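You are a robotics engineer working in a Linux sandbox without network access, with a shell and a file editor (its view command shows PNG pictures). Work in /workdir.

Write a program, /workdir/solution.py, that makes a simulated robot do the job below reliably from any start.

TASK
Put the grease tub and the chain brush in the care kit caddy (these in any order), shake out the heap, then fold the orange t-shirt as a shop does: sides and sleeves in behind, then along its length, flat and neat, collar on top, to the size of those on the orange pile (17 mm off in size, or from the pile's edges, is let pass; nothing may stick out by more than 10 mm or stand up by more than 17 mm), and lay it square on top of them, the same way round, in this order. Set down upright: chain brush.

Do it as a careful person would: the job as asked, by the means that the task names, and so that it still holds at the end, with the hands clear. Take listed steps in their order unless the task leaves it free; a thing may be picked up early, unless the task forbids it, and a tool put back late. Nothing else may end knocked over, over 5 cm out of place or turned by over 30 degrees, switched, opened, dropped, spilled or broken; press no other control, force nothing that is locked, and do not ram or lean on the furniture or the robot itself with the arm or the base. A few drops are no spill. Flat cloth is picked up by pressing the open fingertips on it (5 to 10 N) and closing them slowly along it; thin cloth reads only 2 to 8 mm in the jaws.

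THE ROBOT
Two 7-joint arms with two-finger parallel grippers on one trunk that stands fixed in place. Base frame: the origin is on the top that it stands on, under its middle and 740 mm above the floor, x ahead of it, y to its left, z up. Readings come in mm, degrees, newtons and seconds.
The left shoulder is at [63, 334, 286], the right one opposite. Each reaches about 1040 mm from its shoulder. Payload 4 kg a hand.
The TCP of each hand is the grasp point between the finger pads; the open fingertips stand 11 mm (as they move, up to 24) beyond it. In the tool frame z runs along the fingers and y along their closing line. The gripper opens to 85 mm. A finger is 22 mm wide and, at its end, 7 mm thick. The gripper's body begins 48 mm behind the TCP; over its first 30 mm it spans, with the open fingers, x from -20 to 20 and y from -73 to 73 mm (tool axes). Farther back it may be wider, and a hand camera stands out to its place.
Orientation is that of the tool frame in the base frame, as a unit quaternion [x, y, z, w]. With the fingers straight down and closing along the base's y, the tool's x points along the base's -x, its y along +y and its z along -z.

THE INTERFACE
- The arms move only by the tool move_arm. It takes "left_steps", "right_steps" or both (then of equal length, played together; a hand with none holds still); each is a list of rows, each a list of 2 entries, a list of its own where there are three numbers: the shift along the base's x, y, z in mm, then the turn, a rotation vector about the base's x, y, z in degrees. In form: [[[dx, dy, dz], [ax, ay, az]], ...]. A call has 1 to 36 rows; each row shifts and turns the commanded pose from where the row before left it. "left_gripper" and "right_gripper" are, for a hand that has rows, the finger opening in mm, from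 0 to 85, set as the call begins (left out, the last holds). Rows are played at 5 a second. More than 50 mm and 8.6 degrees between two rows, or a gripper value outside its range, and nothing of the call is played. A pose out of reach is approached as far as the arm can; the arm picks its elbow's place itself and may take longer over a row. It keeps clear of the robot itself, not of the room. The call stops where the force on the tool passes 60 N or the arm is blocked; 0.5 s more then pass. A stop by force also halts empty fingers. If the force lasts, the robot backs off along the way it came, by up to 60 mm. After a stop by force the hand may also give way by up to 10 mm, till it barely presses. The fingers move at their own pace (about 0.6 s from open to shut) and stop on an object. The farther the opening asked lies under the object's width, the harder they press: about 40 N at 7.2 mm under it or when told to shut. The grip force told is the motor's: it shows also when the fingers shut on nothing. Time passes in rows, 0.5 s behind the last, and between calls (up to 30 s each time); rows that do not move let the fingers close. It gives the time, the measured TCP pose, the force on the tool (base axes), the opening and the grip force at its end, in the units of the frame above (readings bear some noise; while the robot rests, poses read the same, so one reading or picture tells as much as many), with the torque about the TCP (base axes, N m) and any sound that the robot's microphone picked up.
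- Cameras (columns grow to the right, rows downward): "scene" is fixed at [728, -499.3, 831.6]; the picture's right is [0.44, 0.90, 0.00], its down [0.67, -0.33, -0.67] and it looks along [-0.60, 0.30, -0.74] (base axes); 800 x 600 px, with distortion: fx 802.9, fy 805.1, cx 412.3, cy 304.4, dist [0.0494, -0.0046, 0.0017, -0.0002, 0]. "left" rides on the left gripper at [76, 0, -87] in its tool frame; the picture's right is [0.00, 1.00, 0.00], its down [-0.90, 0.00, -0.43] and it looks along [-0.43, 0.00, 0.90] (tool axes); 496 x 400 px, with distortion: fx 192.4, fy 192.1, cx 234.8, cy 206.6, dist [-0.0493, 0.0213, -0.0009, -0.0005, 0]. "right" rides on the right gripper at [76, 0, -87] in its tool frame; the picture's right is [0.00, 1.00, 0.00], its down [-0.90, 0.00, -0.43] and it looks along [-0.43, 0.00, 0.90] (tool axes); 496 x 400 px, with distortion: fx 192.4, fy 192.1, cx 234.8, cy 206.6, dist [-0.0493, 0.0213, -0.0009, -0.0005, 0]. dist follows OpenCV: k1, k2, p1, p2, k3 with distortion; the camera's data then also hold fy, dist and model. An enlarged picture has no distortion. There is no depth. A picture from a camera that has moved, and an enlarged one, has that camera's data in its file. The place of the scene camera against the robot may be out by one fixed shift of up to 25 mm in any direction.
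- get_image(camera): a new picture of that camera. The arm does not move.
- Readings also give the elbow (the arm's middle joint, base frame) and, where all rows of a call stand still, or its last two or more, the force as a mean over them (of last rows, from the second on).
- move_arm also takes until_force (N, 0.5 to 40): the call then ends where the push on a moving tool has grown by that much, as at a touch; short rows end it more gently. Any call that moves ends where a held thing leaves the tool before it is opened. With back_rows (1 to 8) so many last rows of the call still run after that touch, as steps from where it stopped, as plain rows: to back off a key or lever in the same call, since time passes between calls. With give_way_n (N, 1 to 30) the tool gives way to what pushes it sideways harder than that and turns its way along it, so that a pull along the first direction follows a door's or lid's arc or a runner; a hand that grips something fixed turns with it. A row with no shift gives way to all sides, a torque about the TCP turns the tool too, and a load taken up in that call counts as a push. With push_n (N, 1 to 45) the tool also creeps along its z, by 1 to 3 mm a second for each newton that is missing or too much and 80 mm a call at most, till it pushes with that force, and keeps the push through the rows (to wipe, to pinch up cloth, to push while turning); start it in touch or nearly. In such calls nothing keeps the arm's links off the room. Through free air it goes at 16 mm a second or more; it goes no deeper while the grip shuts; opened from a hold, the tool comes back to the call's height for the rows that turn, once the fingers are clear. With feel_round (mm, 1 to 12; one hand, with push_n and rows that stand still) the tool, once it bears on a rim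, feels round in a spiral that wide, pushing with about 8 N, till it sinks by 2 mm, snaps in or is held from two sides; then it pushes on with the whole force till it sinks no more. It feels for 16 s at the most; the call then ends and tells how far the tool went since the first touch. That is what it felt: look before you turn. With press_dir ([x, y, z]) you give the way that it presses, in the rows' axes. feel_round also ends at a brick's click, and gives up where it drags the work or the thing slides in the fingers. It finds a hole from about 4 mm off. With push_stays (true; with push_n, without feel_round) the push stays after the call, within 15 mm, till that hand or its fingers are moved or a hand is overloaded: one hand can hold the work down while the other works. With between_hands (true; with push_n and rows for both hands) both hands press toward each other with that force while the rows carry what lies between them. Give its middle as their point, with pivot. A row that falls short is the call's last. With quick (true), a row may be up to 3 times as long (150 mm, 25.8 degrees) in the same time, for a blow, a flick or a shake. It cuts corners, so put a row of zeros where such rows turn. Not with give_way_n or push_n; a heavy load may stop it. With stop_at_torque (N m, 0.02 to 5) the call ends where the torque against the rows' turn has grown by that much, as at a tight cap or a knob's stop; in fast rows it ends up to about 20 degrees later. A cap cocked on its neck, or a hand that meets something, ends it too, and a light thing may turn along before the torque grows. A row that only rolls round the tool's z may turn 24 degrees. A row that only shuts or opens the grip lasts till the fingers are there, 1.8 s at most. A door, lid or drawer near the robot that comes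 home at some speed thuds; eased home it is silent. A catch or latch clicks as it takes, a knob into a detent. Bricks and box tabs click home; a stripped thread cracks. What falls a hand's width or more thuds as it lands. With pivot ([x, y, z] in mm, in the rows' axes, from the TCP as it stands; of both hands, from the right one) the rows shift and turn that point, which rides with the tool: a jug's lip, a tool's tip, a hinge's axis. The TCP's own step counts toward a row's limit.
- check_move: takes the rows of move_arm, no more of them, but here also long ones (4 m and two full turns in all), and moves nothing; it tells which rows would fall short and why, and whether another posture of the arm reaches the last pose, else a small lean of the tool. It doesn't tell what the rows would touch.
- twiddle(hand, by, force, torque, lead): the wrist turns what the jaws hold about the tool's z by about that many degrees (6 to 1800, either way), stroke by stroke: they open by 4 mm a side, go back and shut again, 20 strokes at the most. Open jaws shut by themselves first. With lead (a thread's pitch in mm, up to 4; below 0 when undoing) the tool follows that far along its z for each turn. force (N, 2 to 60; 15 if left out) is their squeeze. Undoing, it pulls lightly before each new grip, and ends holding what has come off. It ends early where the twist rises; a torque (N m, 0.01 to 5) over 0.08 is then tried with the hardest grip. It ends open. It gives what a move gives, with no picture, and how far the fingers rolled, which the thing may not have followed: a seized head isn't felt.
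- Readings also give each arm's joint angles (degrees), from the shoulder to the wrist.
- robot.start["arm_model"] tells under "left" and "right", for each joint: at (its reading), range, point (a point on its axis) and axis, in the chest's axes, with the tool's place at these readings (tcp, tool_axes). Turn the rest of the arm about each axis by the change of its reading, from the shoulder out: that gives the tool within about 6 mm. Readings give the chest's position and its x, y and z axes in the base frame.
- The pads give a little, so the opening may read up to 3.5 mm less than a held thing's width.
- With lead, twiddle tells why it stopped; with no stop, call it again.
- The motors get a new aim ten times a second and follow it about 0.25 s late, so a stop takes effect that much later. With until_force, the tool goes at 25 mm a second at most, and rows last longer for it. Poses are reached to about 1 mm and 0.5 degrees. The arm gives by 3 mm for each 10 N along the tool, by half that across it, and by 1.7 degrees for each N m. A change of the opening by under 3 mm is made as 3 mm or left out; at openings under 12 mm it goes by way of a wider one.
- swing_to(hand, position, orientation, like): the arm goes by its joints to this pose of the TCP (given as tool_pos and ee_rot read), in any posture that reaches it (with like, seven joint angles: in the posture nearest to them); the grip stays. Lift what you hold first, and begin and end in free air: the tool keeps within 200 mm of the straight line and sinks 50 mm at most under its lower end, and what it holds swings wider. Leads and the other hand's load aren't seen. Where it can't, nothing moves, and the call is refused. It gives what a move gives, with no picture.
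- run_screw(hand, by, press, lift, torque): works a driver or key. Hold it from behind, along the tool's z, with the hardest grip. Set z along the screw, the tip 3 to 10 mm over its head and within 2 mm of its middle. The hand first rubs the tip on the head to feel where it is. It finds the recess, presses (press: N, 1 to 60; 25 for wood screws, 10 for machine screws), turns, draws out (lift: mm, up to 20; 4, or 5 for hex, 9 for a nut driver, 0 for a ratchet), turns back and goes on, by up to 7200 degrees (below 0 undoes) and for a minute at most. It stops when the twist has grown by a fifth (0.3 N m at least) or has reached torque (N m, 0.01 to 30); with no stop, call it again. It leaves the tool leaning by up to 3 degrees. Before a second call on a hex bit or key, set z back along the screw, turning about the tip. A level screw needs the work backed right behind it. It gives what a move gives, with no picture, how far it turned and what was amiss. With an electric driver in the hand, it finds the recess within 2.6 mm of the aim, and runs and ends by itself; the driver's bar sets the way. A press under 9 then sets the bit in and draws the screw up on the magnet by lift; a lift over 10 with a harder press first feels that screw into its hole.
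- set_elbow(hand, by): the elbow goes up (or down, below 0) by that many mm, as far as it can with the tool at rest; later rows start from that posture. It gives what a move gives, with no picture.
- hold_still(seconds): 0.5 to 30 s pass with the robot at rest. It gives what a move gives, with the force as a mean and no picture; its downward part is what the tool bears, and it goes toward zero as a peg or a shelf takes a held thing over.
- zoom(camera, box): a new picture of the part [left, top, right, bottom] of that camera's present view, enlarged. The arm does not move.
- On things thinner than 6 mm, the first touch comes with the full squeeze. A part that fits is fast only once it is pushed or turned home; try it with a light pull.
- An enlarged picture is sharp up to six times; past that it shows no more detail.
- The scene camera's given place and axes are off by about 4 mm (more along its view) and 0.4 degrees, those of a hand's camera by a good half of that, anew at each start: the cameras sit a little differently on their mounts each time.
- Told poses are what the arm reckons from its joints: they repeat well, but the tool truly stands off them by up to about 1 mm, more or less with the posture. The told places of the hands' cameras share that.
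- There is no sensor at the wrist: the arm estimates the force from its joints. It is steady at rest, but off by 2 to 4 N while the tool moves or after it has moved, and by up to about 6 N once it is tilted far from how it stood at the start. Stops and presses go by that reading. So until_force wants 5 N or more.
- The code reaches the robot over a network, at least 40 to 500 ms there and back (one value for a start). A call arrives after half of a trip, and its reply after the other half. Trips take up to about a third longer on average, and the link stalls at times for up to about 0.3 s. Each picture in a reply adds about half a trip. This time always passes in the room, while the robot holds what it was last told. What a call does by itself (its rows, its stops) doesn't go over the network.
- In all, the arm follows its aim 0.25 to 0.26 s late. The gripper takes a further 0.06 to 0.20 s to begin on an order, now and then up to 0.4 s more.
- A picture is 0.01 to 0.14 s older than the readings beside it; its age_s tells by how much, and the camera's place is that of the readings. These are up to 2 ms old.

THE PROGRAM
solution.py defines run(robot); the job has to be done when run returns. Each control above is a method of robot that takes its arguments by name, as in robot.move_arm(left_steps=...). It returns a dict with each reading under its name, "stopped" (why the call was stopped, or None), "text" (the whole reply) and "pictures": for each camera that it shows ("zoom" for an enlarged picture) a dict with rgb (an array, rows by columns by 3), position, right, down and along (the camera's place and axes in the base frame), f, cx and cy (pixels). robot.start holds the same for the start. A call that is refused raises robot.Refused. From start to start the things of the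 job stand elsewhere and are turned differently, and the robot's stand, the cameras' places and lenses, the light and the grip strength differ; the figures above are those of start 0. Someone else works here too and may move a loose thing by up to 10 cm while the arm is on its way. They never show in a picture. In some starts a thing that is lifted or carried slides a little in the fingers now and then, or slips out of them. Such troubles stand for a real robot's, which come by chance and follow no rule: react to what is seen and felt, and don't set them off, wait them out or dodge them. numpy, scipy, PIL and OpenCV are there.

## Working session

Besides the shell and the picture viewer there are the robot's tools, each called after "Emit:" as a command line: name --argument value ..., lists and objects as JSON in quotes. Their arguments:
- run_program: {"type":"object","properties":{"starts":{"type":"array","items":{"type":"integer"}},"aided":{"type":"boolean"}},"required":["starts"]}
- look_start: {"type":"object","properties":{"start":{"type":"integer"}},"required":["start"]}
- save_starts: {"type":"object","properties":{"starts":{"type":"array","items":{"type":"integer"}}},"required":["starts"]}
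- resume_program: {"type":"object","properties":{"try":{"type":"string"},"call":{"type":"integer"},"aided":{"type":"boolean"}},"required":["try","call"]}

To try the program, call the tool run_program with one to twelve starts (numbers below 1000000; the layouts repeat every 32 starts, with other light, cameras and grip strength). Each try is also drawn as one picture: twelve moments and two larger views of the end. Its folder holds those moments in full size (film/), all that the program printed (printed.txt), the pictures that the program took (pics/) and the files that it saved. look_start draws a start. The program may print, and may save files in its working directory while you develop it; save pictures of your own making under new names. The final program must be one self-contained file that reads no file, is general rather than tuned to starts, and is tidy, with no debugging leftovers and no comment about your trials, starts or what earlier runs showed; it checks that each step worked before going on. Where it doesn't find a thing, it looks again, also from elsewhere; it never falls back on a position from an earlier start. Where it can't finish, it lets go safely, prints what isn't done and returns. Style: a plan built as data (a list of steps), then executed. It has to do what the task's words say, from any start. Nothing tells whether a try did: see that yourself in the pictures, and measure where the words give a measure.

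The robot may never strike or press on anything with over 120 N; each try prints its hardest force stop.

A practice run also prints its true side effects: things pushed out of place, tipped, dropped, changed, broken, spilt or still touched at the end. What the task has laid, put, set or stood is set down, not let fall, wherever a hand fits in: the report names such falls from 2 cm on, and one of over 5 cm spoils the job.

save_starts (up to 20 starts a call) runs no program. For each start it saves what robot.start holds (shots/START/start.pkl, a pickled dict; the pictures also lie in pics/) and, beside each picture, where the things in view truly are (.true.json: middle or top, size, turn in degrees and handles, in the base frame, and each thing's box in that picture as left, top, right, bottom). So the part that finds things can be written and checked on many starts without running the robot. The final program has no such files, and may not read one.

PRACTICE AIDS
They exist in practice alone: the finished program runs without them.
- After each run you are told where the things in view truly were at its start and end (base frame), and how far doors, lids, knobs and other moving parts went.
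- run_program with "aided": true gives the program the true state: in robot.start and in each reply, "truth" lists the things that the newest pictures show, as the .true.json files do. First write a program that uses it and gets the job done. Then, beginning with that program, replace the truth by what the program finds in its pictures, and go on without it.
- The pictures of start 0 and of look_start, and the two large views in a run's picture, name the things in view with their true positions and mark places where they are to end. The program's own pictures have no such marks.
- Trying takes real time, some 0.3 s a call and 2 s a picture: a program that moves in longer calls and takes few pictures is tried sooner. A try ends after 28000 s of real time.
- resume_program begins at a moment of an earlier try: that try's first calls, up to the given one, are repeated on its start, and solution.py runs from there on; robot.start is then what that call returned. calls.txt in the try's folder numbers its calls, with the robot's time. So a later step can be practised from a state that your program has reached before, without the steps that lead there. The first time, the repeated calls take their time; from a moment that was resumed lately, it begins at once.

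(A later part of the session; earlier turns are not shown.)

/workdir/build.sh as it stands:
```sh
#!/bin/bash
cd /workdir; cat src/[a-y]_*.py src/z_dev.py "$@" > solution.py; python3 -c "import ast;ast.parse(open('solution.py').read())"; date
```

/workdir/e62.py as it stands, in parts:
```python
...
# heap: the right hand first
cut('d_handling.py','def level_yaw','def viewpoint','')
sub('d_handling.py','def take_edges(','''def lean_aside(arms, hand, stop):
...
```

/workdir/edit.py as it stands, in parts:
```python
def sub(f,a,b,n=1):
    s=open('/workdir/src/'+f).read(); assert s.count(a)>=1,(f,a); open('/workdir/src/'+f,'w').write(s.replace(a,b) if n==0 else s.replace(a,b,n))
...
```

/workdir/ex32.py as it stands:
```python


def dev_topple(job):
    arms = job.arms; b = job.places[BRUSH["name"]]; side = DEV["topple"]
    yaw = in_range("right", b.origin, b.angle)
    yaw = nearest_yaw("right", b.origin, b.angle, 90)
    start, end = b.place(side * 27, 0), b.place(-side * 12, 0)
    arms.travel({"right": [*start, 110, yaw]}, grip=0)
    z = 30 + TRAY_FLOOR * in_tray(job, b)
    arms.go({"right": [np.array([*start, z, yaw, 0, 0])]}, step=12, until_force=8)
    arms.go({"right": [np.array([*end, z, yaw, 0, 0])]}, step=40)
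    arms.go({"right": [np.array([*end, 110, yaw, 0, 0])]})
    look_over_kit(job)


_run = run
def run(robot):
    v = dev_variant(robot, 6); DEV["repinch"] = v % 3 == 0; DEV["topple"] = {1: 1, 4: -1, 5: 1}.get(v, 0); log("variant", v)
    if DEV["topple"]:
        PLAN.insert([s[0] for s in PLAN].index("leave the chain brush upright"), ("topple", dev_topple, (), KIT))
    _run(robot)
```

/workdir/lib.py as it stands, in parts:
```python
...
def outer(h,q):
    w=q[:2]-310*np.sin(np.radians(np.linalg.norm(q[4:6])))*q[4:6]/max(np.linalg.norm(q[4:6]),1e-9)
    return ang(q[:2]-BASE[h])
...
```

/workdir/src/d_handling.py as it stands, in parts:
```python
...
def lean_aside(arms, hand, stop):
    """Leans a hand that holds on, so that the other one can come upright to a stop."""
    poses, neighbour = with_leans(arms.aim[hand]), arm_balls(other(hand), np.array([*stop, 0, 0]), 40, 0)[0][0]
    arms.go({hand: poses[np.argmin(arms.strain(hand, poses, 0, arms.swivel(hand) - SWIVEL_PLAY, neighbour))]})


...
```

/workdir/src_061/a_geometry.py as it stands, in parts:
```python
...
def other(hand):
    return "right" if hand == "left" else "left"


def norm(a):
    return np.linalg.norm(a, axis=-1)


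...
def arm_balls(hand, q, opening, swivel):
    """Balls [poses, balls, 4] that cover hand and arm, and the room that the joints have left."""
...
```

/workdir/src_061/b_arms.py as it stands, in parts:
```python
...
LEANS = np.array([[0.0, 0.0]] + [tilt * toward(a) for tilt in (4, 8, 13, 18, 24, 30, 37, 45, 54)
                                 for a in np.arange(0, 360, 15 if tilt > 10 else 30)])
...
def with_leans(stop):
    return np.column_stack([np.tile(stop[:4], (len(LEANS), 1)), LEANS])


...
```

```bash
cd /workdir && cat replay.py ex31r.py | head -80; diff <(sed -n '/^def open_heap/,/^def shake_by_sleeves/p' src_061/g_spread.py) <(sed -n '/^def open_heap/,/^def shake_by_sleeves/p' src/g_spread.py); cat src/z_dev.py | head -95
```

```text
"replay.py RUN_start [first step]: runs solution.py on a kinematic stand-in that answers with the recorded pictures of the nearest step"
import sys,os,re,glob,pickle,cv2,numpy as np
r='/workdir/runs/'+sys.argv[1]; os.makedirs('/tmp/rp',exist_ok=True); os.chdir('/tmp/rp'); os.system('rm -f /tmp/rp/*')
G={}; exec(compile(open('/workdir/solution.py').read(),'solution.py','exec'),G); globals().update({k:v for k,v in G.items() if not k.startswith('__')})
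L=open(r+'/log.txt').read(); steps=[(m[0],int(m[1])) for m in re.findall(r'== (.*) call \d+ pic (\d+)',L)]
P={}
for f in sorted(glob.glob(r+'/p*.pkl')):
    d=pickle.load(open(f,'rb')); d['pic']['rgb']=cv2.imdecode(d['pic']['rgb'],1); P[int(f[-7:-4])]=d
ALIAS={"make room at the shirt's shoulders":"lift the folded shirt","check the left hand's camera":"open the heap"}
class Robot:
    class Refused(Exception): pass
    def __init__(s):
        s.start=pickle.load(open('/workdir/shots/%d/start.pkl'%(int(r.split('start')[1])%32),'rb')); s.r=dict(s.start); s.ch={h:Chain(h,s.start['arm_model'][h]) for h in HANDS}
    def step(s): return [l for l in open('log.txt') if l.startswith('==')][-1][3:].split(' call')[0]
    def out(s): return {**{k:v for k,v in s.r.items() if k not in('pictures','truth')},'stopped':None,'text':'time_s','time_s':0}
    def pose(s,h): return pose_from_reading(s.r[h+'_tool_pos'],s.r[h+'_ee_rot'])
    def move_arm(s,**k):
        for h in HANDS:
            for d,a in k.get(h+'_steps',[]):
                assert np.linalg.norm(d)<=(150 if k.get('quick') else 50) and np.linalg.norm(a)<=(25.8 if k.get('quick') else 8.6),(d,a)
                s.r[h+'_tool_pos']=np.add(s.r[h+'_tool_pos'],d); s.r[h+'_ee_rot']=(Rotation.from_rotvec(a,degrees=True)*Rotation.from_quat(s.r[h+'_ee_rot'])).as_quat()
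                j=np.array(s.r[h+'_joint angles'])
                for _ in range(3): j=s.ch[h].nearer(j,s.pose(h))
                s.r[h+'_joint angles']=j
            if h+'_gripper' in k:
                g=k[h+'_gripper']; assert 0<=g<=85,g; s.r[h+'_finger_gap']=g or (7 if 'lift' in s.step() else 3); s.r[h+'_grip_force']=0 if g else 40
        return s.out()
    def swing_to(s,hand,position,orientation,like):
        s.r.update({hand+'_tool_pos':position,hand+'_ee_rot':orientation,hand+'_joint angles':like}); return s.out()
    def set_elbow(s,hand,by):
        ch=s.ch[hand]; q=s.pose(hand); j=np.array(s.r[hand+'_joint angles']); z=ch.place(j)[2][3,2]+by; sw=ch.swivel(j)
        q[3]=in_range(hand,q,q[3]); s.r[hand+'_joint angles']=min((ch.posture(q,a*(np.sign(sw) if hand=='left' else -1)) for a in range(0,70,8)),key=lambda j:abs(ch.place(j)[2][3,2]-z)); return s.out()
    def get_image(s,camera,zoom=False):
        name=s.step(); name=name if name in dict(steps) else ALIAS.get(name,name); i=[n for n,_ in steps].index(name) if name in dict(steps) else None
        lo,hi=(steps[i][1],(steps[i+1][1] if i+1<len(steps) else 999)) if i is not None else (steps[-1][1]-6,999)
        at=s.pose(camera)[:3] if camera in HANDS else 0
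        c=[n for n in P if lo<n<=hi and (n%1==0)] or [lo]
        n=min(c,key=lambda n:np.linalg.norm(P[n]['aim'].get(P[n]['camera'],np.zeros(3))[:3]-at)+300*(P[n]['camera']!=camera)+50*((P[n]['pic'].get('dist') is None or not np.any(P[n]['pic']['dist']))!=zoom))
        return {**s.out(),'pictures':{camera:P[n]['pic'],'zoom':P[n]['pic']}}
    def zoom(s,camera,box): return s.get_image(camera,True)
_h=G['hangs_below']; G['hangs_below']=lambda *a:_h(*a) and False
G['run'](Robot())


_run = run
def run(robot):
    DEV["repinch"] = 1
    PLAN[:] = [p for p in PLAN if p[1] not in (stow, right_brush)]
    _run(robot)
12c12,16
<     arms.travel({"right": [centre[0] + 130, 250, 250, 100], "left": [*fold, 150, left_yaw]})
---
>     arms.travel({"right": [*tip, 100, right_yaw]})
>     arms.untwist("right", 6)
>     take_edges(arms, {"right": (*tip, right_yaw)}, {"right": 0.4 * tip_out}, 34, 1.3)
>     lean_aside(arms, "right", [*fold, 0, left_yaw])
>     arms.travel({"left": [*fold, 150, left_yaw]})
14,18c18
<     aside = fold + 10 * fold_out
<     arms.travel({"left": [*aside, 12, left_yaw], "right": [*tip, 100, right_yaw]})
<     right_yaw = level_yaw(arms, "right", tip, right_yaw)
<     take_edges(arms, {"right": (*tip, right_yaw)}, {"right": -0.3 * tip_out}, 34, 2.0)
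<     arms.travel({"left": [[*aside, 76, left_yaw], [max(centre[0] - 150, 20), 250, 236, 0], [60, 260, 476, 0], [60, 120, 476, 0]],
---
>     arms.travel({"left": [[*(fold + 10 * fold_out), 76, left_yaw], [max(centre[0] - 150, 20), 250, 236, 0], [60, 260, 476, 0], [60, 120, 476, 0]],


import pickle, time, builtins
def log(*a):
    with open("log.txt", "a") as f: builtins.print(*a, file=f)
DEV = {"n": 0, "t": time.time(), "truth": None}
def dev_shirt(reply):
    for t in reply.get("truth") or []:
        if t["name"] == "orange t-shirt":
            DEV["truth"] = t
            return t
def dev_corners():
    t = DEV["truth"]
    return np.array([BENCH.T @ c for c in t["own_corners"] + [t["neck"]]])
def trace_move(arms, chains, first, reply, before, options):
    for line in reply["text"].split("\n"):
        if not line.startswith(("left_", "right_", "time_s", "chest", "left joints", "right joints", "stopped in row 1 (", "stops so")):
            log("   >", line[:200])
    n = len(next(iter(chains.values()))[first:first + 37])
    full = {h: chains[h][first:first + 37] if h in chains else np.tile(arms.aim[h], (n, 1)) for h in HANDS}
    sw = {h: np.linspace(arms.chain[h].swivel(before[h]), arms.chain[h].swivel(arms.joints(h)), n) for h in HANDS}
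    DEV["calls"] = DEV.get("calls", 0) + 1
    for h in chains:
        c = full[h]
        cl = clearances(h, c, arms.gap(h), sw[h], arms.things, arm_balls(other(h), full[other(h)], arms.gap(other(h)), sw[other(h)])[0])
        tight = {k: (int(v.min()), int(v.argmin())) for k, v in cl.items() if v.min() < 10}
        q = arms.measured(h)
        log("#%d %s %2d r%3.0f t%.1f" % (DEV["calls"], h[0], len(c) - 1, time.time() - DEV["t"], reply["time_s"]), np.round(q).astype(int).tolist(),
              "e%.1f" % norm(q[:3] - arms.aim[h][:3]), "F", np.round(arms.force(h)).astype(int).tolist(), "gap", arms.gap(h),
              options or "", "sw%d" % sw[h][-1], "q", " ".join("%d" % j for j in arms.joints(h)), ("TIGHT %s" % tight) if tight else "")
    DEV["t"] = time.time()
def trace_picture(arms, camera, box, reply):
    DEV["n"] += 1
    DEV["calls"] = DEV.get("calls", 0) + 1
    t = dev_shirt(reply)
    log("#%d pic" % DEV["calls"], DEV["n"], camera, "zoom" if box is not None else "", *([np.round(dev_corners()).astype(int).tolist(), "open", t["lies_open"], "top", t["top_z"]] if t else []))
    p = dict(reply["pictures"][camera if box is None else "zoom"])
    p["rgb"] = cv2.imencode(".png", p["rgb"])[1]
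    pickle.dump({"pic": p, "truth": reply.get("truth"), "aim": arms.aim, "camera": camera, "error": arms.camera_error.get(camera)}, open("p%03d.pkl" % DEV["n"], "wb"))
    DEV["t"] = time.time()
def dev_draw(name, plan, mask=None, points=(), lines=()):
    im = np.ascontiguousarray(plan.rgb[:, :, ::-1])
    if mask is not None:
        cv2.drawContours(im, cv2.findContours(mask.astype(np.uint8), cv2.RETR_LIST, cv2.CHAIN_APPROX_NONE)[0], -1, (255, 255, 0), 1)
    px = lambda p: np.round((np.asarray(p)[..., :2] - plan.low) / plan.scale).astype(np.int32)
    for l in lines:
        cv2.polylines(im, [px(l)], True, (255, 0, 0), 1)
    for p in points:
        cv2.circle(im, tuple(px(p).tolist()), 4, (0, 255, 0), -1)
    cv2.imwrite("d%03d_%s.jpg" % (DEV["n"], name), im[::-1])

def dev_thing(robot, name, key="centre"):
    for t in robot.start.get("truth") or []:
        if t["name"] == name and key in t:
            return BENCH.T @ t[key]
def dev_variant(robot, n):
    return int(abs(robot.start["left_tool_pos"][0] + robot.start["right_tool_pos"][1]) * 10) % n

def dev_save(job, name):
    fr = lambda f: None if f is None else (f.origin.round(1).tolist(), round(float(f.angle), 2))
    state = {"name": name, "call": DEV.get("calls", 0), "time": job.arms.reading["time_s"], "caddy": fr(job.caddy), "bottles": [(c.round().tolist(), h) for c, h in job.bottles],
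             "places": {k: fr(f) for k, f in job.places.items()}, "shirt": fr(job.shirt), "pile": fr(job.pile), "held": job.held and [float(x) for x in job.held],
             "aim": {h: q.round(2).tolist() for h, q in job.arms.aim.items()}}
    with open("states.txt", "a") as f: builtins.print(repr(state), file=f)
def dev_job(robot, run='', name=''):
    dev_resume(robot)
    job = Job(robot)
    st = min([s for s in DEV_STATES if run in s['run'] and name in s['name']], key=lambda s: sum(norm(np.array(s["aim"][h][:3]) - job.arms.aim[h][:3]) for h in HANDS) + abs(s.get("time", robot.start["time_s"]) - robot.start["time_s"]) * 100)
    fr = lambda f: None if f is None else Frame(*f)
    job.caddy, job.shirt, job.pile = fr(st["caddy"]), fr(st["shirt"]), fr(st["pile"])
    job.held = st.get("held")
    job.bottles = [(np.array(c), h) for c, h in st["bottles"]]
    job.places = {k: fr(f) for k, f in st["places"].items()}
    job.arms.things = kit_rods(job)
    DEV["calls"] = st["call"]; DEV["start"] = st["run"]
    log("resumed", st["run"], st["name"], st["call"], robot.start["time_s"])
    return job
def dev_resume(robot, arms=None):
    if "arm_model" not in robot.start:
        robot.start["arm_model"] = DEV_MODEL
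DEV_MODEL = {'left': {'at': [46.39, 37.13, 1.99, 43.58, -1.21, 99.3, 134.96], 'range': [[-175.0, 175.0], [-126.0, 126.0], [-175.0, 175.0], [2.0, 145.0], [-175.0, 175.0], [-117.0, 117.0], [-175.0, 175.0]], 'point': [[60.0, 330.0, -128.3], [63.9, 333.7, 0.0], [156.1, 246.2, 167.8], [239.2, 149.7, 335.4], [380.1, -0.3, 369.0], [453.9, -74.3, 386.1], [453.8, -74.5, 218.6]], 'axis': [[0.0, 0.0, -1.0], [0.7241, 0.6897, 0.0], [0.4163, -0.4371, 0.7973], [0.7046, 0.7093, 0.0209], [0.6977, -0.6978, 0.1618], [0.7071, 0.7071, 0.0001], [0.0001, 0.0, -1.0]], 'slides': [False, False, False, False, False, False, False], 'tcp': [453.8, -74.5, 76.6], 'tool_axes': [[-1.0, -0.0006, -0.0001], [-0.0006, 1.0, 0.0], [0.0001, 0.0, -1.0]]}, 'right': {'at': [-13.77, 17.53, 31.51, 77.56, -9.08, 87.4, -135.48], 'range': [[-175.0, 175.0], [-126.0, 126.0], [-175.0, 175.0], [2.0, 145.0], [-175.0, 175.0], [-117.0, 117.0], [-175.0, 175.0]], 'point': [[60.0, -330.0, -128.3], [58.7, -335.2, 0.0], [118.7, -356.5, 200.6], [184.7, -367.0, 400.3], [337.6, -508.4, 389.8], [413.2, -582.5, 385.0], [413.3, -582.3, 217.6]], 'axis': [[0.0, 0.0, 1.0], [0.238, 0.9713, 0.0], [-0.2925, 0.0717, -0.9536], [0.6869, 0.7095, -0.1574], [-0.7126, 0.7001, 0.0453], [0.7008, 0.7134, 0.0003], [-0.0002, -0.0002, 1.0]], 'slides': [False, False, False, False, False, False, False], 'tcp': [413.4, -582.3, 75.5], 'tool_axes': [[-1.0, -0.0005, -0.0002], [-0.0005, 1.0, 0.0002], [0.0002, 0.0002, -1.0]]}}


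def shots(arms, down=200, half=130):
    q = (arms.aim["left"] + arms.aim["right"]) / 2
    arms.look("scene", arms.look("scene").box_round([[q[0] + a, q[1] + b, z] for a in (-half, half) for b in (-half, half) for z in (max(q[2] - down, 0), q[2] + 20)]))




def snap(job, name):
    job.arms.look("scene")
    C = job.shirt.own(dev_corners()[:, :2]).round().astype(int)
    log("snap", name, "n%d,%d h%d,%d %d,%d" % (*C[4], *C[0], *C[1]), job.arms.gap("left"), job.arms.gap("right"))
```

```bash
cd /workdir && cat src/y_plan.py src/h_fold.py
```

```text
# ---------------------------------------------------------------------------------------------
# The plan. Each step has a name, an action with its arguments, and the step from which the work
# is taken up again if it goes wrong (None where that would not help).
# ---------------------------------------------------------------------------------------------
KIT, HEAP, SIDES = "find the care kit", "open the heap", "fold the first side in"
PLAN = [
    ("check the left hand's camera", check_camera, (), "check the left hand's camera"),
    ("make room for the right hand", make_room, (), "make room for the right hand"),
    (KIT, look_over_kit, (), KIT),
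    ("put the grease tub in the caddy", stow, (TUB,), KIT),
    ("see that the chain brush stands", right_brush, (), KIT),
    ("put the chain brush in the caddy", stow, (BRUSH,), KIT),
    ("leave the chain brush upright", right_brush, (), KIT),
    (HEAP, open_heap, (), HEAP),
    ("shake the shirt by its sleeves", shake_by_sleeves, (), HEAP),
    ("shake the shirt by its hem", shake_by_hem, (), HEAP),
    ("lay the shirt face down", lay_face_down, (), HEAP),
    ("stretch the sleeves", stretch_sleeves, (), SIDES),
    (SIDES, fold_side, (-1,), SIDES),
    ("fold the second side in", fold_side, (1,), SIDES),
    ("fold the shirt along its length", fold_length, (), SIDES),
    ("find the pile", find_pile, (), "find the pile"),
    ("make room at the shirt's shoulders", clear_bottles, (), SIDES),
    ("lift the folded shirt", take_shoulders, (), SIDES),
    ("lay the shirt on the pile", lay_on_pile, (), None),
    ("pat the shirt flat", pat_down, ((30,),), "pat the shirt flat"),
    ("smooth the collar", smooth_collar, (), "draw the shirt square"),
    ("draw the shirt square", draw_square, (), "pat down what still stands up"),
    ("pat down what still stands up", pat_down, ((32, 33, 34),), "pat down what still stands up"),
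    ("get the shirt square and flat on the pile", check_pile, (), None),
]
TRIES = 3


class Job:
    """What is known about the bench."""

    def __init__(self, robot):
        self.arms = Arms(robot)
        self.caddy, self.bottles, self.places = None, [], {}
        self.shirt, self.sight, self.held = None, None, None
        self.pile, self.relief = None, None


def let_go(job):
    """Sets down what the hands hold, opens them and draws them back."""
    arms, job.sight, job.relief = job.arms, None, None
    shut = [hand for hand in HANDS if arms.opening[hand] < max(arms.gap(hand) - 3, 1)]
    high = {hand: arms.aim[hand] for hand in shut if arms.gap(hand) > 0.6 and arms.aim[hand][2] > 12}
    with contextlib.suppress(Trouble, arms.robot.Refused):
        if any(arms.gap(hand) > 15 for hand in high):
            arms.go({hand: moved(q, up=8 - q[2]) for hand, q in high.items()}, step=5, until_force=7)
        elif high:
            arms.go(arms.plan({hand: [moved(q[:4], up=12 - q[2])] for hand, q in high.items()}), step=10, until_force=9)
    for hand in HANDS:
        with contextlib.suppress(Trouble, arms.robot.Refused):
            if hand in shut:
                arms.grip([hand], min(arms.gap(hand) + 20, 85))
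            if arms.aim[hand][2] < 130:
                arms.go({hand: backed_off(arms.aim[hand], 90)}, step=20)


def run(robot):
    job, names = Job(robot), [step[0] for step in PLAN]
    index, failures = 0, []
    while index < len(PLAN):
        name, action, arguments, again = PLAN[index]
        log("==", name, "call", DEV.get("calls", 0), "pic", DEV["n"]) #DEV
        dev_save(job, name) #DEV
        try:
            action(job, *arguments)
            index += 1
        except (Trouble, robot.Refused, ValueError, IndexError) as trouble:
            print("Could not %s: %s." % (name, trouble))
            log("TROUBLE", repr(trouble), "" if isinstance(trouble, Trouble) else __import__("traceback").format_exc()) #DEV
            let_go(job)
            failures.append(name)
            if again is None or failures.count(name) == TRIES:
                print("Not done: %s." % "; ".join(names[index:]))
                return
            index = names.index(HEAP if isinstance(trouble, Spoilt) and again == SIDES else again)
    print("Done: the tub and the brush are in the caddy, and the folded shirt lies on the pile.")


# ---------------------------------------------------------------------------------------------
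# Folding
# ---------------------------------------------------------------------------------------------
ARCH = np.array([[0.12, 0.45], [0.3, 0.85], [0.5, 1.0], [0.7, 0.8], [0.88, 0.3], [1.0, 0.0]])
FOLDED_WIDTH, FOLDED_LENGTH = 186.0, 236.0


def cloth_points(job):
    """The places that the shirt covers, in its own frame."""
    plan, mask = job.sight or survey(job)
    return job.shirt.own(plan.grid[opened(mask, 3)])


def collar_top(own):
    return np.percentile(own[own[:, 1] > -60, 1], 99.7)


def side_edges(own, y, band=12):
    """Where the outline lies on either side, the wall's side first."""
    row = own[abs(own[:, 1] - y) < band, 0]
    if not len(row):
        raise Spoilt("the shirt's outline is not where it should be")
    return np.percentile(row, [99.5, 0.5])


def align_frame(job, lowest):
    """Lays the shirt's frame along the middle of the folded strip, with its origin at the collar's top."""
    own, rows = cloth_points(job), np.arange(lowest, -40, 15)
    slope, offset = np.polyfit(rows, [side_edges(own, y).mean() for y in rows], 1)
    job.shirt = Frame(job.shirt.place(offset, 0), job.shirt.angle + np.degrees(np.arctan(slope)))
    job.shirt = Frame(job.shirt.place(0, collar_top(cloth_points(job))), job.shirt.angle)
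    return cloth_points(job)


def find_cuff(job, side):
    """Where to pinch a sleeve: its distance from the middle line, and its y."""
    own = cloth_points(job) * [side, 1]
    upper = own[own[:, 1] > -175]
    reach = upper @ [1, 0.15]
    return upper[reach > reach.max() - 3].mean(0) - [7, 4]


def tucked_in(job, side):
    """How far the outline falls short at a shoulder or under an arm."""
    plan, mask = job.sight
    places = job.shirt.place(side * np.array([130, 150, HALF_BODY, HALF_BODY]), np.array([-38, -50, -215, -240]))
    return max(-plan.sample(depth_map(plan, mask), places).min(), 0)


def stretch_sleeves(job):
    """Draws the sleeves apart until the chest lies flat."""
    arms, shirt, sides = job.arms, job.shirt, {"left": 1, "right": -1}
    cuffs = {hand: find_cuff(job, side) for hand, side in sides.items()}
    slack = {hand: 2 * tucked_in(job, side) for hand, side in sides.items()}
    log("cuffs", np.round(list(cuffs.values())).tolist(), "slack", np.round(list(slack.values()))) #DEV
    spots = {hand: (*shirt.place(sides[hand] * x, y), shirt.angle) for hand, (x, y) in cuffs.items()}
    arms.travel({hand: [u, v, 130, yaw] for hand, (u, v, yaw) in spots.items()})
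    take_edges(arms, spots, {hand: -side * shirt.across for hand, side in sides.items()}, least=1.5)
    ends = {hand: [*shirt.place(sides[hand] * min(x + slack[hand] + 4, 222), max(y, -135)), 18, shirt.angle] for hand, (x, y) in cuffs.items()}
    with contextlib.suppress(Slip):
        arms.go(arms.plan({hand: [moved(arms.aim[hand][:4], up=10), end, moved(end, up=-10)] for hand, end in ends.items()}, spacing=20), step=6)
    arms.grip(HANDS, 30)
    locate_shirt(job)


def arch(start, end, height):
    return [moved(start + (end - start) * share, up=height * rise) for share, rise in ARCH]


def turn_over(arms, ends, steepness, spare, plays):
    """Carries the pinched cloth over in an arch, to a stop for each hand. Shortly before it is laid down, spare tells for
    each hand how much too far out the crease lies; for each play that this exceeds, the cloth is lifted and carried farther."""
    starts, first = {hand: arms.aim[hand][:4].copy() for hand in ends}, 0
    for play in (*plays, None):
        spans = {hand: end[:2] - starts[hand][:2] for hand, end in ends.items()}
        ways = {hand: arch(starts[hand], end, steepness[hand] * norm(spans[hand]) / 2) for hand, end in ends.items()}
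        arms.travel({hand: way[first:-1] for hand, way in ways.items()}, step=30)
        check_hold(arms, ends)
        excess = {hand: np.clip(spare(hand), 0, 25) for hand in ends if play is not None}
        if not excess or max(excess.values()) < play:
            break
        arms.travel({hand: way[3:1:-1] for hand, way in ways.items()}, step=30)
        ends, first = {hand: moved(end, 2 * excess[hand] * unit(spans[hand])) for hand, end in ends.items()}, 2
    arms.travel({hand: way[-1] for hand, way in ways.items()}, step=30)


def seen_by(job, hand, y, level):
    """The places of the shirt, in its own frame, that a hand's camera sees round a point of its middle line."""
    centre = job.shirt.place(0, y)
    plan = job.arms.look(hand).plan(centre - 190, centre + 190, level)
    own = job.shirt.own(plan.grid[opened(orange(plan.rgb) & plan.seen, 2)])
    return own[abs(own[:, 0]) < HALF_BODY]


def loose_parts(job, side):
    """Where to pinch the hem's corner and the sleeve on one side, as far as they still lie outside."""
    own = cloth_points(job) * [side, 1]
    outside, grips = own[own[:, 0] > 132], {}
    if np.sum(outside[:, 1] < -350) > 100:
        hem = np.percentile(own[(own[:, 0] > 110) & (own[:, 0] < 140), 1], 0.3)
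        grips["left"] = np.array([side_edges(own, hem + 22)[0] - 6, hem + 18])
    if np.sum(outside[:, 1] > -175) > 300:
        grips["right"] = find_cuff(job, side)
    return grips


def fold_side(job, side):
    """Folds one side with its sleeve in over the back."""
    arms, shirt, second = job.arms, job.shirt, side > 0
    grips = loose_parts(job, side)
    if not grips:
        return
    own = cloth_points(job) * [side, 1]
    rows = {"left": (own[:, 1].min() + 55, 30), "right": (-110, 50)}
    creases = {"left": (side_edges(own, *rows["left"]).sum() + FOLDED_WIDTH) / 2, "right": FOLDED_WIDTH / 2}
    if second:
        creases = {hand: side_edges(own, *rows[hand])[1] + FOLDED_WIDTH for hand in HANDS}
    bulge = {"left": 2, "right": 8}
    log("grips", side, np.round(list(grips.values())).tolist(), np.round(list(creases.values())), round(tucked_in(job, side))) #DEV

    def spare(hand):
        edges = side_edges(seen_by(job, hand, rows[hand][0], 10) * [side, 1], *rows[hand])
        log("crease", side, hand, edges.round(), (edges[0] - creases[hand]).round()) #DEV
        return edges[0] - (edges[1] + FOLDED_WIDTH + bulge[hand] if second else creases[hand] + 20)

    spots = {hand: (*shirt.place(side * x, y), shirt.angle) for hand, (x, y) in grips.items()}
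    arms.travel({hand: [u, v, 130, yaw] for hand, (u, v, yaw) in spots.items()})
    take_edges(arms, spots, {hand: -side * shirt.across for hand in spots}, least=1.2)
    allowance = {"left": 15, "right": 17} if second else {"left": 15, "right": 8}
    levels = {"left": 12, "right": 21 if second else 15}
    ends = {hand: np.array([*shirt.place(side * (2 * creases[hand] - x + allowance[hand]), y), levels[hand], shirt.angle])
            for hand, (x, y) in grips.items()}
    try:
        turn_over(arms, ends, {"left": 0.9, "right": 0.75}, spare, (9, 9))
    except Slip:
        arms.travel({hand: [moved(end, up=20), end] for hand, end in ends.items()}, step=30)
    stroke_out(arms, -side * shirt.across, 22, {hand: levels[hand] for hand in ends})
    survey(job)
    log("crease after", side, [(side_edges(cloth_points(job) * [side, 1], *rows[hand]) - [creases[hand], 0]).round().tolist() for hand in HANDS]) #DEV
    if loose_parts(job, side):
        raise Trouble("a part of that side still lies outside")


def fold_length(job):
    """Folds the hem up to the shoulders."""
    if cloth_points(job)[:, 1].min() > -300:
        return
    own = align_frame(job, -390)
    arms, shirt = job.arms, job.shirt
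    widths = [np.ptp(side_edges(own, y)) for y in range(-390, -50, 40)]
    if max(widths) > FOLDED_WIDTH + 45 or min(widths) < FOLDED_WIDTH - 45:
        raise Spoilt("the folded sides do not run straight")
    grips = {hand: (x, own[abs(own[:, 0] - x) < 10, 1].min() + 9) for hand, x in zip(HANDS, side_edges(own, -395, 20) + [-16, 16])}
    hem = np.mean([y for x, y in grips.values()])
    log("grips", np.round(list(grips.values())).tolist(), "widths", np.round(widths)) #DEV

    def spare(hand):
        seen = seen_by(job, hand, -130, 15) * [1 if hand == "left" else -1, 1]
        fold = np.median([seen[abs(seen[:, 0] - x) < 4, 1].min(initial=-200) for x in range(30, 75, 5)])
        top = np.clip(seen[:, 1].max(initial=0), 0, 20)
        log("fold", hand, fold.round(), "top", seen[:, 1].max().round()) #DEV
        return 0.36 * (top - fold - FOLDED_LENGTH)

    yaws = {"left": shirt.angle + 90, "right": shirt.angle + 270}
    spots = {hand: (*shirt.place(x, y), yaws[hand]) for hand, (x, y) in grips.items()}
    arms.travel({"left": [[60, 330, 250, -20], [*spots["left"][:2], 100, yaws["left"]]],
                 "right": [[250, 80, 250, 130], [*spots["right"][:2], 100, yaws["right"]]]})
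    take_edges(arms, spots, {hand: shirt.along for hand in HANDS}, 44, from_outside=True)
    goals = {"left": -99, "right": -109}
    try:
        turn_over(arms, {hand: np.array([*shirt.place(x, goals[hand] + hem - y), 26, yaws[hand]]) for hand, (x, y) in grips.items()},
                  {hand: 0.85 for hand in HANDS}, spare, (0,))
    except Slip:
        arms.travel({hand: arch(arms.aim[hand][:4], np.array([u, v, 12, yaw]), 80) for hand, (u, v, yaw) in spots.items()}, step=30)
        raise
    stroke_out(arms, shirt.along, 30, {hand: 29 for hand in HANDS})
    arms.travel({"left": [moved(arms.aim["left"][:4], up=90), [*shirt.place(100, -200), 250, 0]],
                 "right": [moved(arms.aim["right"][:4], up=130), [380, 0, 260, 120]]})
```

```bash
cd /workdir && python3 - <<'E'
from edit import *
sub('d_handling.py','''    poses, neighbour = with_leans(arms.aim[hand]), arm_balls(other(hand), np.array([*stop, 0, 0]), 40, 0)[0][0]
''','''    poses = with_leans(arms.aim[hand])[norm(LEANS) < 25]
    neighbour = arm_balls(other(hand), np.array([*stop, 0, 0]), 40, 0)[0][0]
''')
E
./build.sh ex31r.py; for s in 061_start67 061_start69 061_start81 061_start93; do timeout 280 python3 replay.py $s >/dev/null 2>&1; echo $s; awk '/== open the heap/{f=1} /== shake the shirt by its sleeves/{f=0} f' /tmp/rp/log.txt | grep -v pic | cut -c1-150 | sed -n '5,14p'; grep -n TIGHT /tmp/rp/log.txt | grep -o 'TIGHT.*' | tr '\n' ' ' | cut -c1-600; echo; done
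```

```text
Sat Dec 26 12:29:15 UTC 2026
061_start67
#22 r  5 r  0 t0.0 [218, 368, 2, 103, -3, 13] e0.0 F [0, 0, 0] gap 34.0  sw-6 q 44 46 -7 97 7 23 2 
#23 r  2 r  0 t0.0 [218, 368, 2, 103, -3, 13] e0.0 F [0, 0, 0] gap 3  sw-6 q 44 46 -7 97 7 23 2 
#24 r  2 r  0 t0.0 [218, 368, 12, 103, -3, 13] e0.0 F [0, 0, 0] gap 3  sw-6 q 44 45 -7 97 7 25 2 
#25 r  3 r  0 t0.0 [218, 368, 12, 103, -21, 12] e0.0 F [0, 0, 0] gap 3  sw-23 q 20 51 -29 95 0 26 19 
#26 l  9 r  0 t0.0 [163, 245, 150, 1, 0, 0] e0.0 F [0, 0, 0] gap 40.0  sw-5 q 64 16 18 115 -6 49 1 
#27 l  7 r  0 t0.0 [163, 245, 1, 1, 8, 0] e0.0 F [0, 0, 0] gap 40.0  sw-1 q 54 33 5 132 -19 6 12 
#28 l  2 r  0 t0.0 [163, 245, 1, 1, 8, 0] e0.0 F [0, 0, 0] gap 3  sw-1 q 54 33 5 132 -19 6 12 
#29 l  2 r  0 t0.0 [163, 245, 11, 1, 8, 0] e0.0 F [0, 0, 0] gap 3  sw-2 q 55 31 6 132 -18 8 12 
#30 l 22 r  0 t0.0 [60, 120, 476, 0, 0, 0] e0.0 F [0, 0, 0] gap 3  sw0 q 82 0 6 71 0 109 -31 
#30 r 22 r  0 t0.0 [390, 120, 476, 0, 3, 2] e0.0 F [0, 0, 0] gap 3  sw0 q 38 1 11 69 2 105 -70 
TIGHT {'wall': (9, 16)} TIGHT {'wall': (4, 0)} TIGHT {'wall': (4, 0)} TIGHT {'wall': (5, 3)} TIGHT {'wall': (5, 0)} TIGHT {'wall': (5, 0)} TIGHT {'joints': (-8, 6)} TIGHT {'joints': (-8, 0)} TIGHT {'joints': (-8, 0)} TIGHT {'joints': (-3, 0)} TIGHT {'wall': (9, 0)} TIGHT {'wall': (0, 2)} 

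061_start69
#20 r  2 r  0 t0.0 [226, 388, 4, 83, 6, 23] e0.0 F [0, 0, 0] gap 3  sw6 q 62 45 10 105 19 8 -37 
#21 r  2 r  0 t0.0 [226, 388, 14, 83, 6, 23] e0.0 F [0, 0, 0] gap 3  sw6 q 62 44 10 104 19 10 -36 
#22 r  3 r  0 t0.0 [226, 388, 14, 83, -17, 17] e0.0 F [0, 0, 0] gap 3  sw-25 q 19 51 -31 97 16 20 -14 TIGHT {'wall': (4, 3)}
#23 l  6 r  0 t0.0 [132, 292, 150, -23, 0, 0] e0.0 F [0, 0, 0] gap 40.0  sw1 q 39 12 -3 119 1 47 25 
#24 l  7 r  0 t0.0 [132, 292, 0, -23, 3, -2] e0.0 F [0, 0, 0] gap 40.0  sw3 q 36 33 -4 133 0 10 28 
#25 l  2 r  0 t0.0 [132, 292, 0, -23, 3, -2] e0.0 F [0, 0, 0] gap 3  sw3 q 36 33 -4 133 0 10 28 
#26 l  2 r  0 t0.0 [132, 292, 10, -23, 3, -2] e0.0 F [0, 0, 0] gap 3  sw3 q 36 31 -4 132 0 12 28 
#27 l 20 r  0 t0.0 [60, 120, 476, 0, 0, 0] e0.0 F [0, 0, 0] gap 3  sw0 q 60 0 -15 70 0 109 -31 
#27 r 20 r  0 t0.0 [390, 120, 476, 0, 3, 2] e0.0 F [0, 0, 0] gap 3  sw0 q 21 2 -6 68 3 106 -71 TIGHT {'wall': (4, 0)}
#28 l 16 r  0 t0.0 [70, 385, 21, 0, 0, 4] e0.0 F [0, 0, 0] gap 3  sw-3 q 33 27 9 138 -3 13 22 TIGHT {'wall': (9, 16)}
TIGHT {'wall': (4, 3)} TIGHT {'wall': (4, 0)} TIGHT {'wall': (9, 16)} TIGHT {'wall': (4, 0)} TIGHT {'wall': (4, 0)} TIGHT {'wall': (6, 3)} TIGHT {'wall': (6, 0)} TIGHT {'wall': (6, 0)} TIGHT {'other arm': (-43, 5)} TIGHT {'other arm': (-43, 2)} TIGHT {'other arm': (-43, 0)} TIGHT {'wall': (4, 3), 'other arm': (-41, 0)} TIGHT {'wall': (4, 0)} TIGHT {'wall': (9, 16)} TIGHT {'wall': (4, 0)} TIGHT {'wall': (4, 0)} TIGHT {'wall': (6, 3)} TIGHT {'wall': (6, 0)} TIGHT {'wall': (6, 0)} TIGHT {'other arm': (-43, 5)} TIGHT {'other arm': (-43, 2)} TIGHT {'other arm': (-43, 0)} TIGHT {'wall': (4, 3), 'oth

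061_start81
#20 r  5 r  0 t0.0 [332, 380, 3, 102, -5, 17] e0.0 F [0, 0, 0] gap 34.0  sw-7 q 29 46 -8 99 -4 18 26 
#21 r  2 r  0 t0.0 [332, 380, 3, 102, -5, 17] e0.0 F [0, 0, 0] gap 3  sw-7 q 29 46 -8 99 -4 18 26 
#22 r  2 r  0 t0.0 [332, 380, 13, 102, -5, 17] e0.0 F [0, 0, 0] gap 3  sw-7 q 29 45 -8 99 -4 19 25 
#23 r  3 r  0 t0.0 [332, 380, 13, 102, -21, 12] e0.0 F [0, 0, 0] gap 3  sw-19 q 12 53 -23 87 -8 36 37 TIGHT {'wall': (2, 3)}
#24 l  8 r  0 t0.0 [270, 261, 150, -6, 0, 0] e0.0 F [0, 0, 0] gap 40.0  sw-3 q 51 28 7 95 -4 56 8 
#25 l  7 r  0 t0.0 [270, 261, 0, -6, 4, 0] e0.0 F [0, 0, 0] gap 40.0  sw-2 q 50 41 5 108 -7 27 11 
#26 l  2 r  0 t0.0 [270, 261, 0, -6, 4, 0] e0.0 F [0, 0, 0] gap 3  sw-2 q 50 41 5 108 -7 27 11 
#27 l  2 r  0 t0.0 [270, 261, 10, -6, 4, 0] e0.0 F [0, 0, 0] gap 3  sw-2 q 50 39 5 107 -6 28 11 
#28 l 24 r  0 t0.0 [60, 120, 476, 0, 0, 0] e0.0 F [0, 0, 0] gap 3  sw0 q 69 0 -7 70 0 109 -31 
#28 r 24 r  0 t0.0 [390, 120, 476, 0, 3, 2] e0.0 F [0, 0, 0] gap 3  sw0 q 41 1 14 69 2 105 -70 TIGHT {'wall': (2, 0)}
TIGHT {'wall': (2, 3)} TIGHT {'wall': (2, 0)} TIGHT {'wall': (9, 16)} TIGHT {'wall': (4, 0)} TIGHT {'wall': (4, 0)} TIGHT {'wall': (9, 19)} TIGHT {'wall': (9, 0)} TIGHT {'wall': (4, 3)} TIGHT {'wall': (4, 0)} TIGHT {'wall': (4, 0)} TIGHT {'other arm': (1, 6)} TIGHT {'other arm': (-46, 5)} TIGHT {'other arm': (-46, 2)} TIGHT {'other arm': (-48, 2)} TIGHT {'wall': (2, 3), 'other arm': (-48, 0)} TIGHT {'other arm': (6, 2)} TIGHT {'wall': (2, 0)} TIGHT {'wall': (9, 6)} TIGHT {'wall': (4, 0)} TIGHT {'wall': (4, 0)} TIGHT {'wall': (-1, 1)} TIGHT {'wall': (9, 14)} TIGHT {'wall': (9, 0)} TIGHT {'wall'

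061_start93
#20 r  5 r  0 t0.0 [186, 382, 3, 104, -5, 17] e0.0 F [0, 0, 0] gap 34.0  sw-3 q 49 45 -4 99 2 16 4 
#21 r  2 r  0 t0.0 [186, 382, 3, 104, -5, 17] e0.0 F [0, 0, 0] gap 3  sw-3 q 49 45 -4 99 2 16 4 
#22 r  2 r  0 t0.0 [186, 382, 13, 104, -5, 17] e0.0 F [0, 0, 0] gap 3  sw-3 q 49 44 -4 99 1 17 4 
#23 r  3 r  0 t0.0 [186, 382, 13, 104, -21, 12] e0.0 F [0, 0, 0] gap 3  sw-21 q 25 51 -26 93 -2 26 20 TIGHT {'wall': (0, 3)}
#24 l  9 r  0 t0.0 [131, 259, 150, 0, 0, 0] e0.0 F [0, 0, 0] gap 40.0  sw0 q 51 12 4 120 -1 47 -1 
#25 l  7 r  0 t0.0 [131, 259, 1, 0, 8, 0] e0.0 F [0, 0, 0] gap 40.0  sw0 q 49 32 1 138 -3 1 0 
#26 l  2 r  0 t0.0 [131, 259, 1, 0, 8, 0] e0.0 F [0, 0, 0] gap 3  sw0 q 49 32 1 138 -3 1 0 
#27 l  2 r  0 t0.0 [131, 259, 11, 0, 8, 0] e0.0 F [0, 0, 0] gap 3  sw0 q 49 30 1 138 -3 3 0 
#28 l 23 r  0 t0.0 [60, 120, 476, 0, 0, 0] e0.0 F [0, 0, 0] gap 3  sw0 q 65 0 -11 70 0 109 -31 
#28 r 23 r  0 t0.0 [390, 120, 476, 0, 3, 2] e0.0 F [0, 0, 0] gap 3  sw0 q 40 1 13 69 2 105 -70 TIGHT {'wall': (0, 0)}
TIGHT {'wall': (0, 3)} TIGHT {'wall': (0, 0)} TIGHT {'wall': (9, 16)} TIGHT {'wall': (4, 0)} TIGHT {'wall': (4, 0)} TIGHT {'wall': (6, 3)} TIGHT {'wall': (6, 0)} TIGHT {'wall': (6, 0)} TIGHT {'wall': (8, 0)} TIGHT {'wall': (8, 0)} TIGHT {'wall': (9, 10)} TIGHT {'wall': (8, 0)} TIGHT {'other arm': (8, 5)} TIGHT {'other arm': (8, 5)} TIGHT {'wall': (7, 3)} 
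```

```bash
cd /workdir && python3 - <<'E'
from edit import *
sub('d_handling.py','''    """Leans a hand that holds on, so that the other one can come upright to a stop."""
    poses = with_leans(arms.aim[hand])[norm(LEANS) < 25]
''','''    """Leans a hand that holds on along the wall, so that the other one can come upright to a stop."""
    poses = arms.aim[hand] + np.outer(np.arange(-20, 21, 4), [0, 0, 0, 0, 1, 0])
''')
E
./build.sh ex31r.py; for s in 061_start67 061_start69 061_start93; do timeout 280 python3 replay.py $s >/dev/null 2>&1; echo $s; awk '/== open the heap/{f=1} /== shake the shirt by its sleeves/{if(f)exit} f' /tmp/rp/log.txt | grep -v pic | cut -c1-150 | tail -11 | head -7 | sed -n '1,2p;4p;7p'; done; grep -n "== \|other arm': (-" /tmp/rp/log.txt | head -0
```

```text
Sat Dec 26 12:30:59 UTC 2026
061_start67
#24 r  2 r  0 t0.0 [218, 368, 12, 103, -3, 13] e0.0 F [0, 0, 0] gap 3  sw-6 q 44 45 -7 97 7 25 2 
#25 r  3 r  0 t0.0 [218, 368, 12, 103, -23, 13] e0.0 F [0, 0, 0] gap 3  sw-26 q 16 53 -32 96 0 26 22 
#27 l  7 r  0 t0.0 [163, 245, 1, 1, 8, 0] e0.0 F [0, 0, 0] gap 40.0  sw-1 q 54 33 5 132 -19 6 12 
#30 l 22 r  0 t0.0 [60, 120, 476, 0, 0, 0] e0.0 F [0, 0, 0] gap 3  sw0 q 82 0 5 71 0 109 -31 
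061_start69
#21 r  2 r  0 t0.0 [226, 388, 14, 83, 6, 23] e0.0 F [0, 0, 0] gap 3  sw6 q 62 44 10 104 19 10 -36 
#22 r  3 r  0 t0.0 [226, 388, 14, 83, -14, 23] e0.0 F [0, 0, 0] gap 3  sw-19 q 24 48 -25 105 20 7 -20 
#24 l  7 r  0 t0.0 [132, 292, 1, -23, 8, 0] e0.0 F [0, 0, 0] gap 40.0  sw1 q 40 32 -1 138 2 1 23 
#27 l 20 r  0 t0.0 [60, 120, 476, 0, 0, 0] e0.0 F [0, 0, 0] gap 3  sw0 q 58 0 -18 70 0 109 -31 
061_start93
#22 r  2 r  0 t0.0 [186, 382, 13, 104, -5, 17] e0.0 F [0, 0, 0] gap 3  sw-3 q 49 44 -4 99 1 17 4 
#23 r  3 r  0 t0.0 [186, 382, 13, 104, -25, 17] e0.0 F [0, 0, 0] gap 3  sw-27 q 18 53 -33 99 -1 17 23 
#25 l  7 r  0 t0.0 [131, 259, 1, 0, 8, 0] e0.0 F [0, 0, 0] gap 40.0  sw0 q 49 32 1 138 -3 1 0 
#28 l 23 r  0 t0.0 [60, 120, 476, 0, 0, 0] e0.0 F [0, 0, 0] gap 3  sw0 q 65 0 -11 70 0 109 -31 
```

```bash
cd /workdir && ./build.sh ex32.py
```

```text
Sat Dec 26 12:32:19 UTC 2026
```

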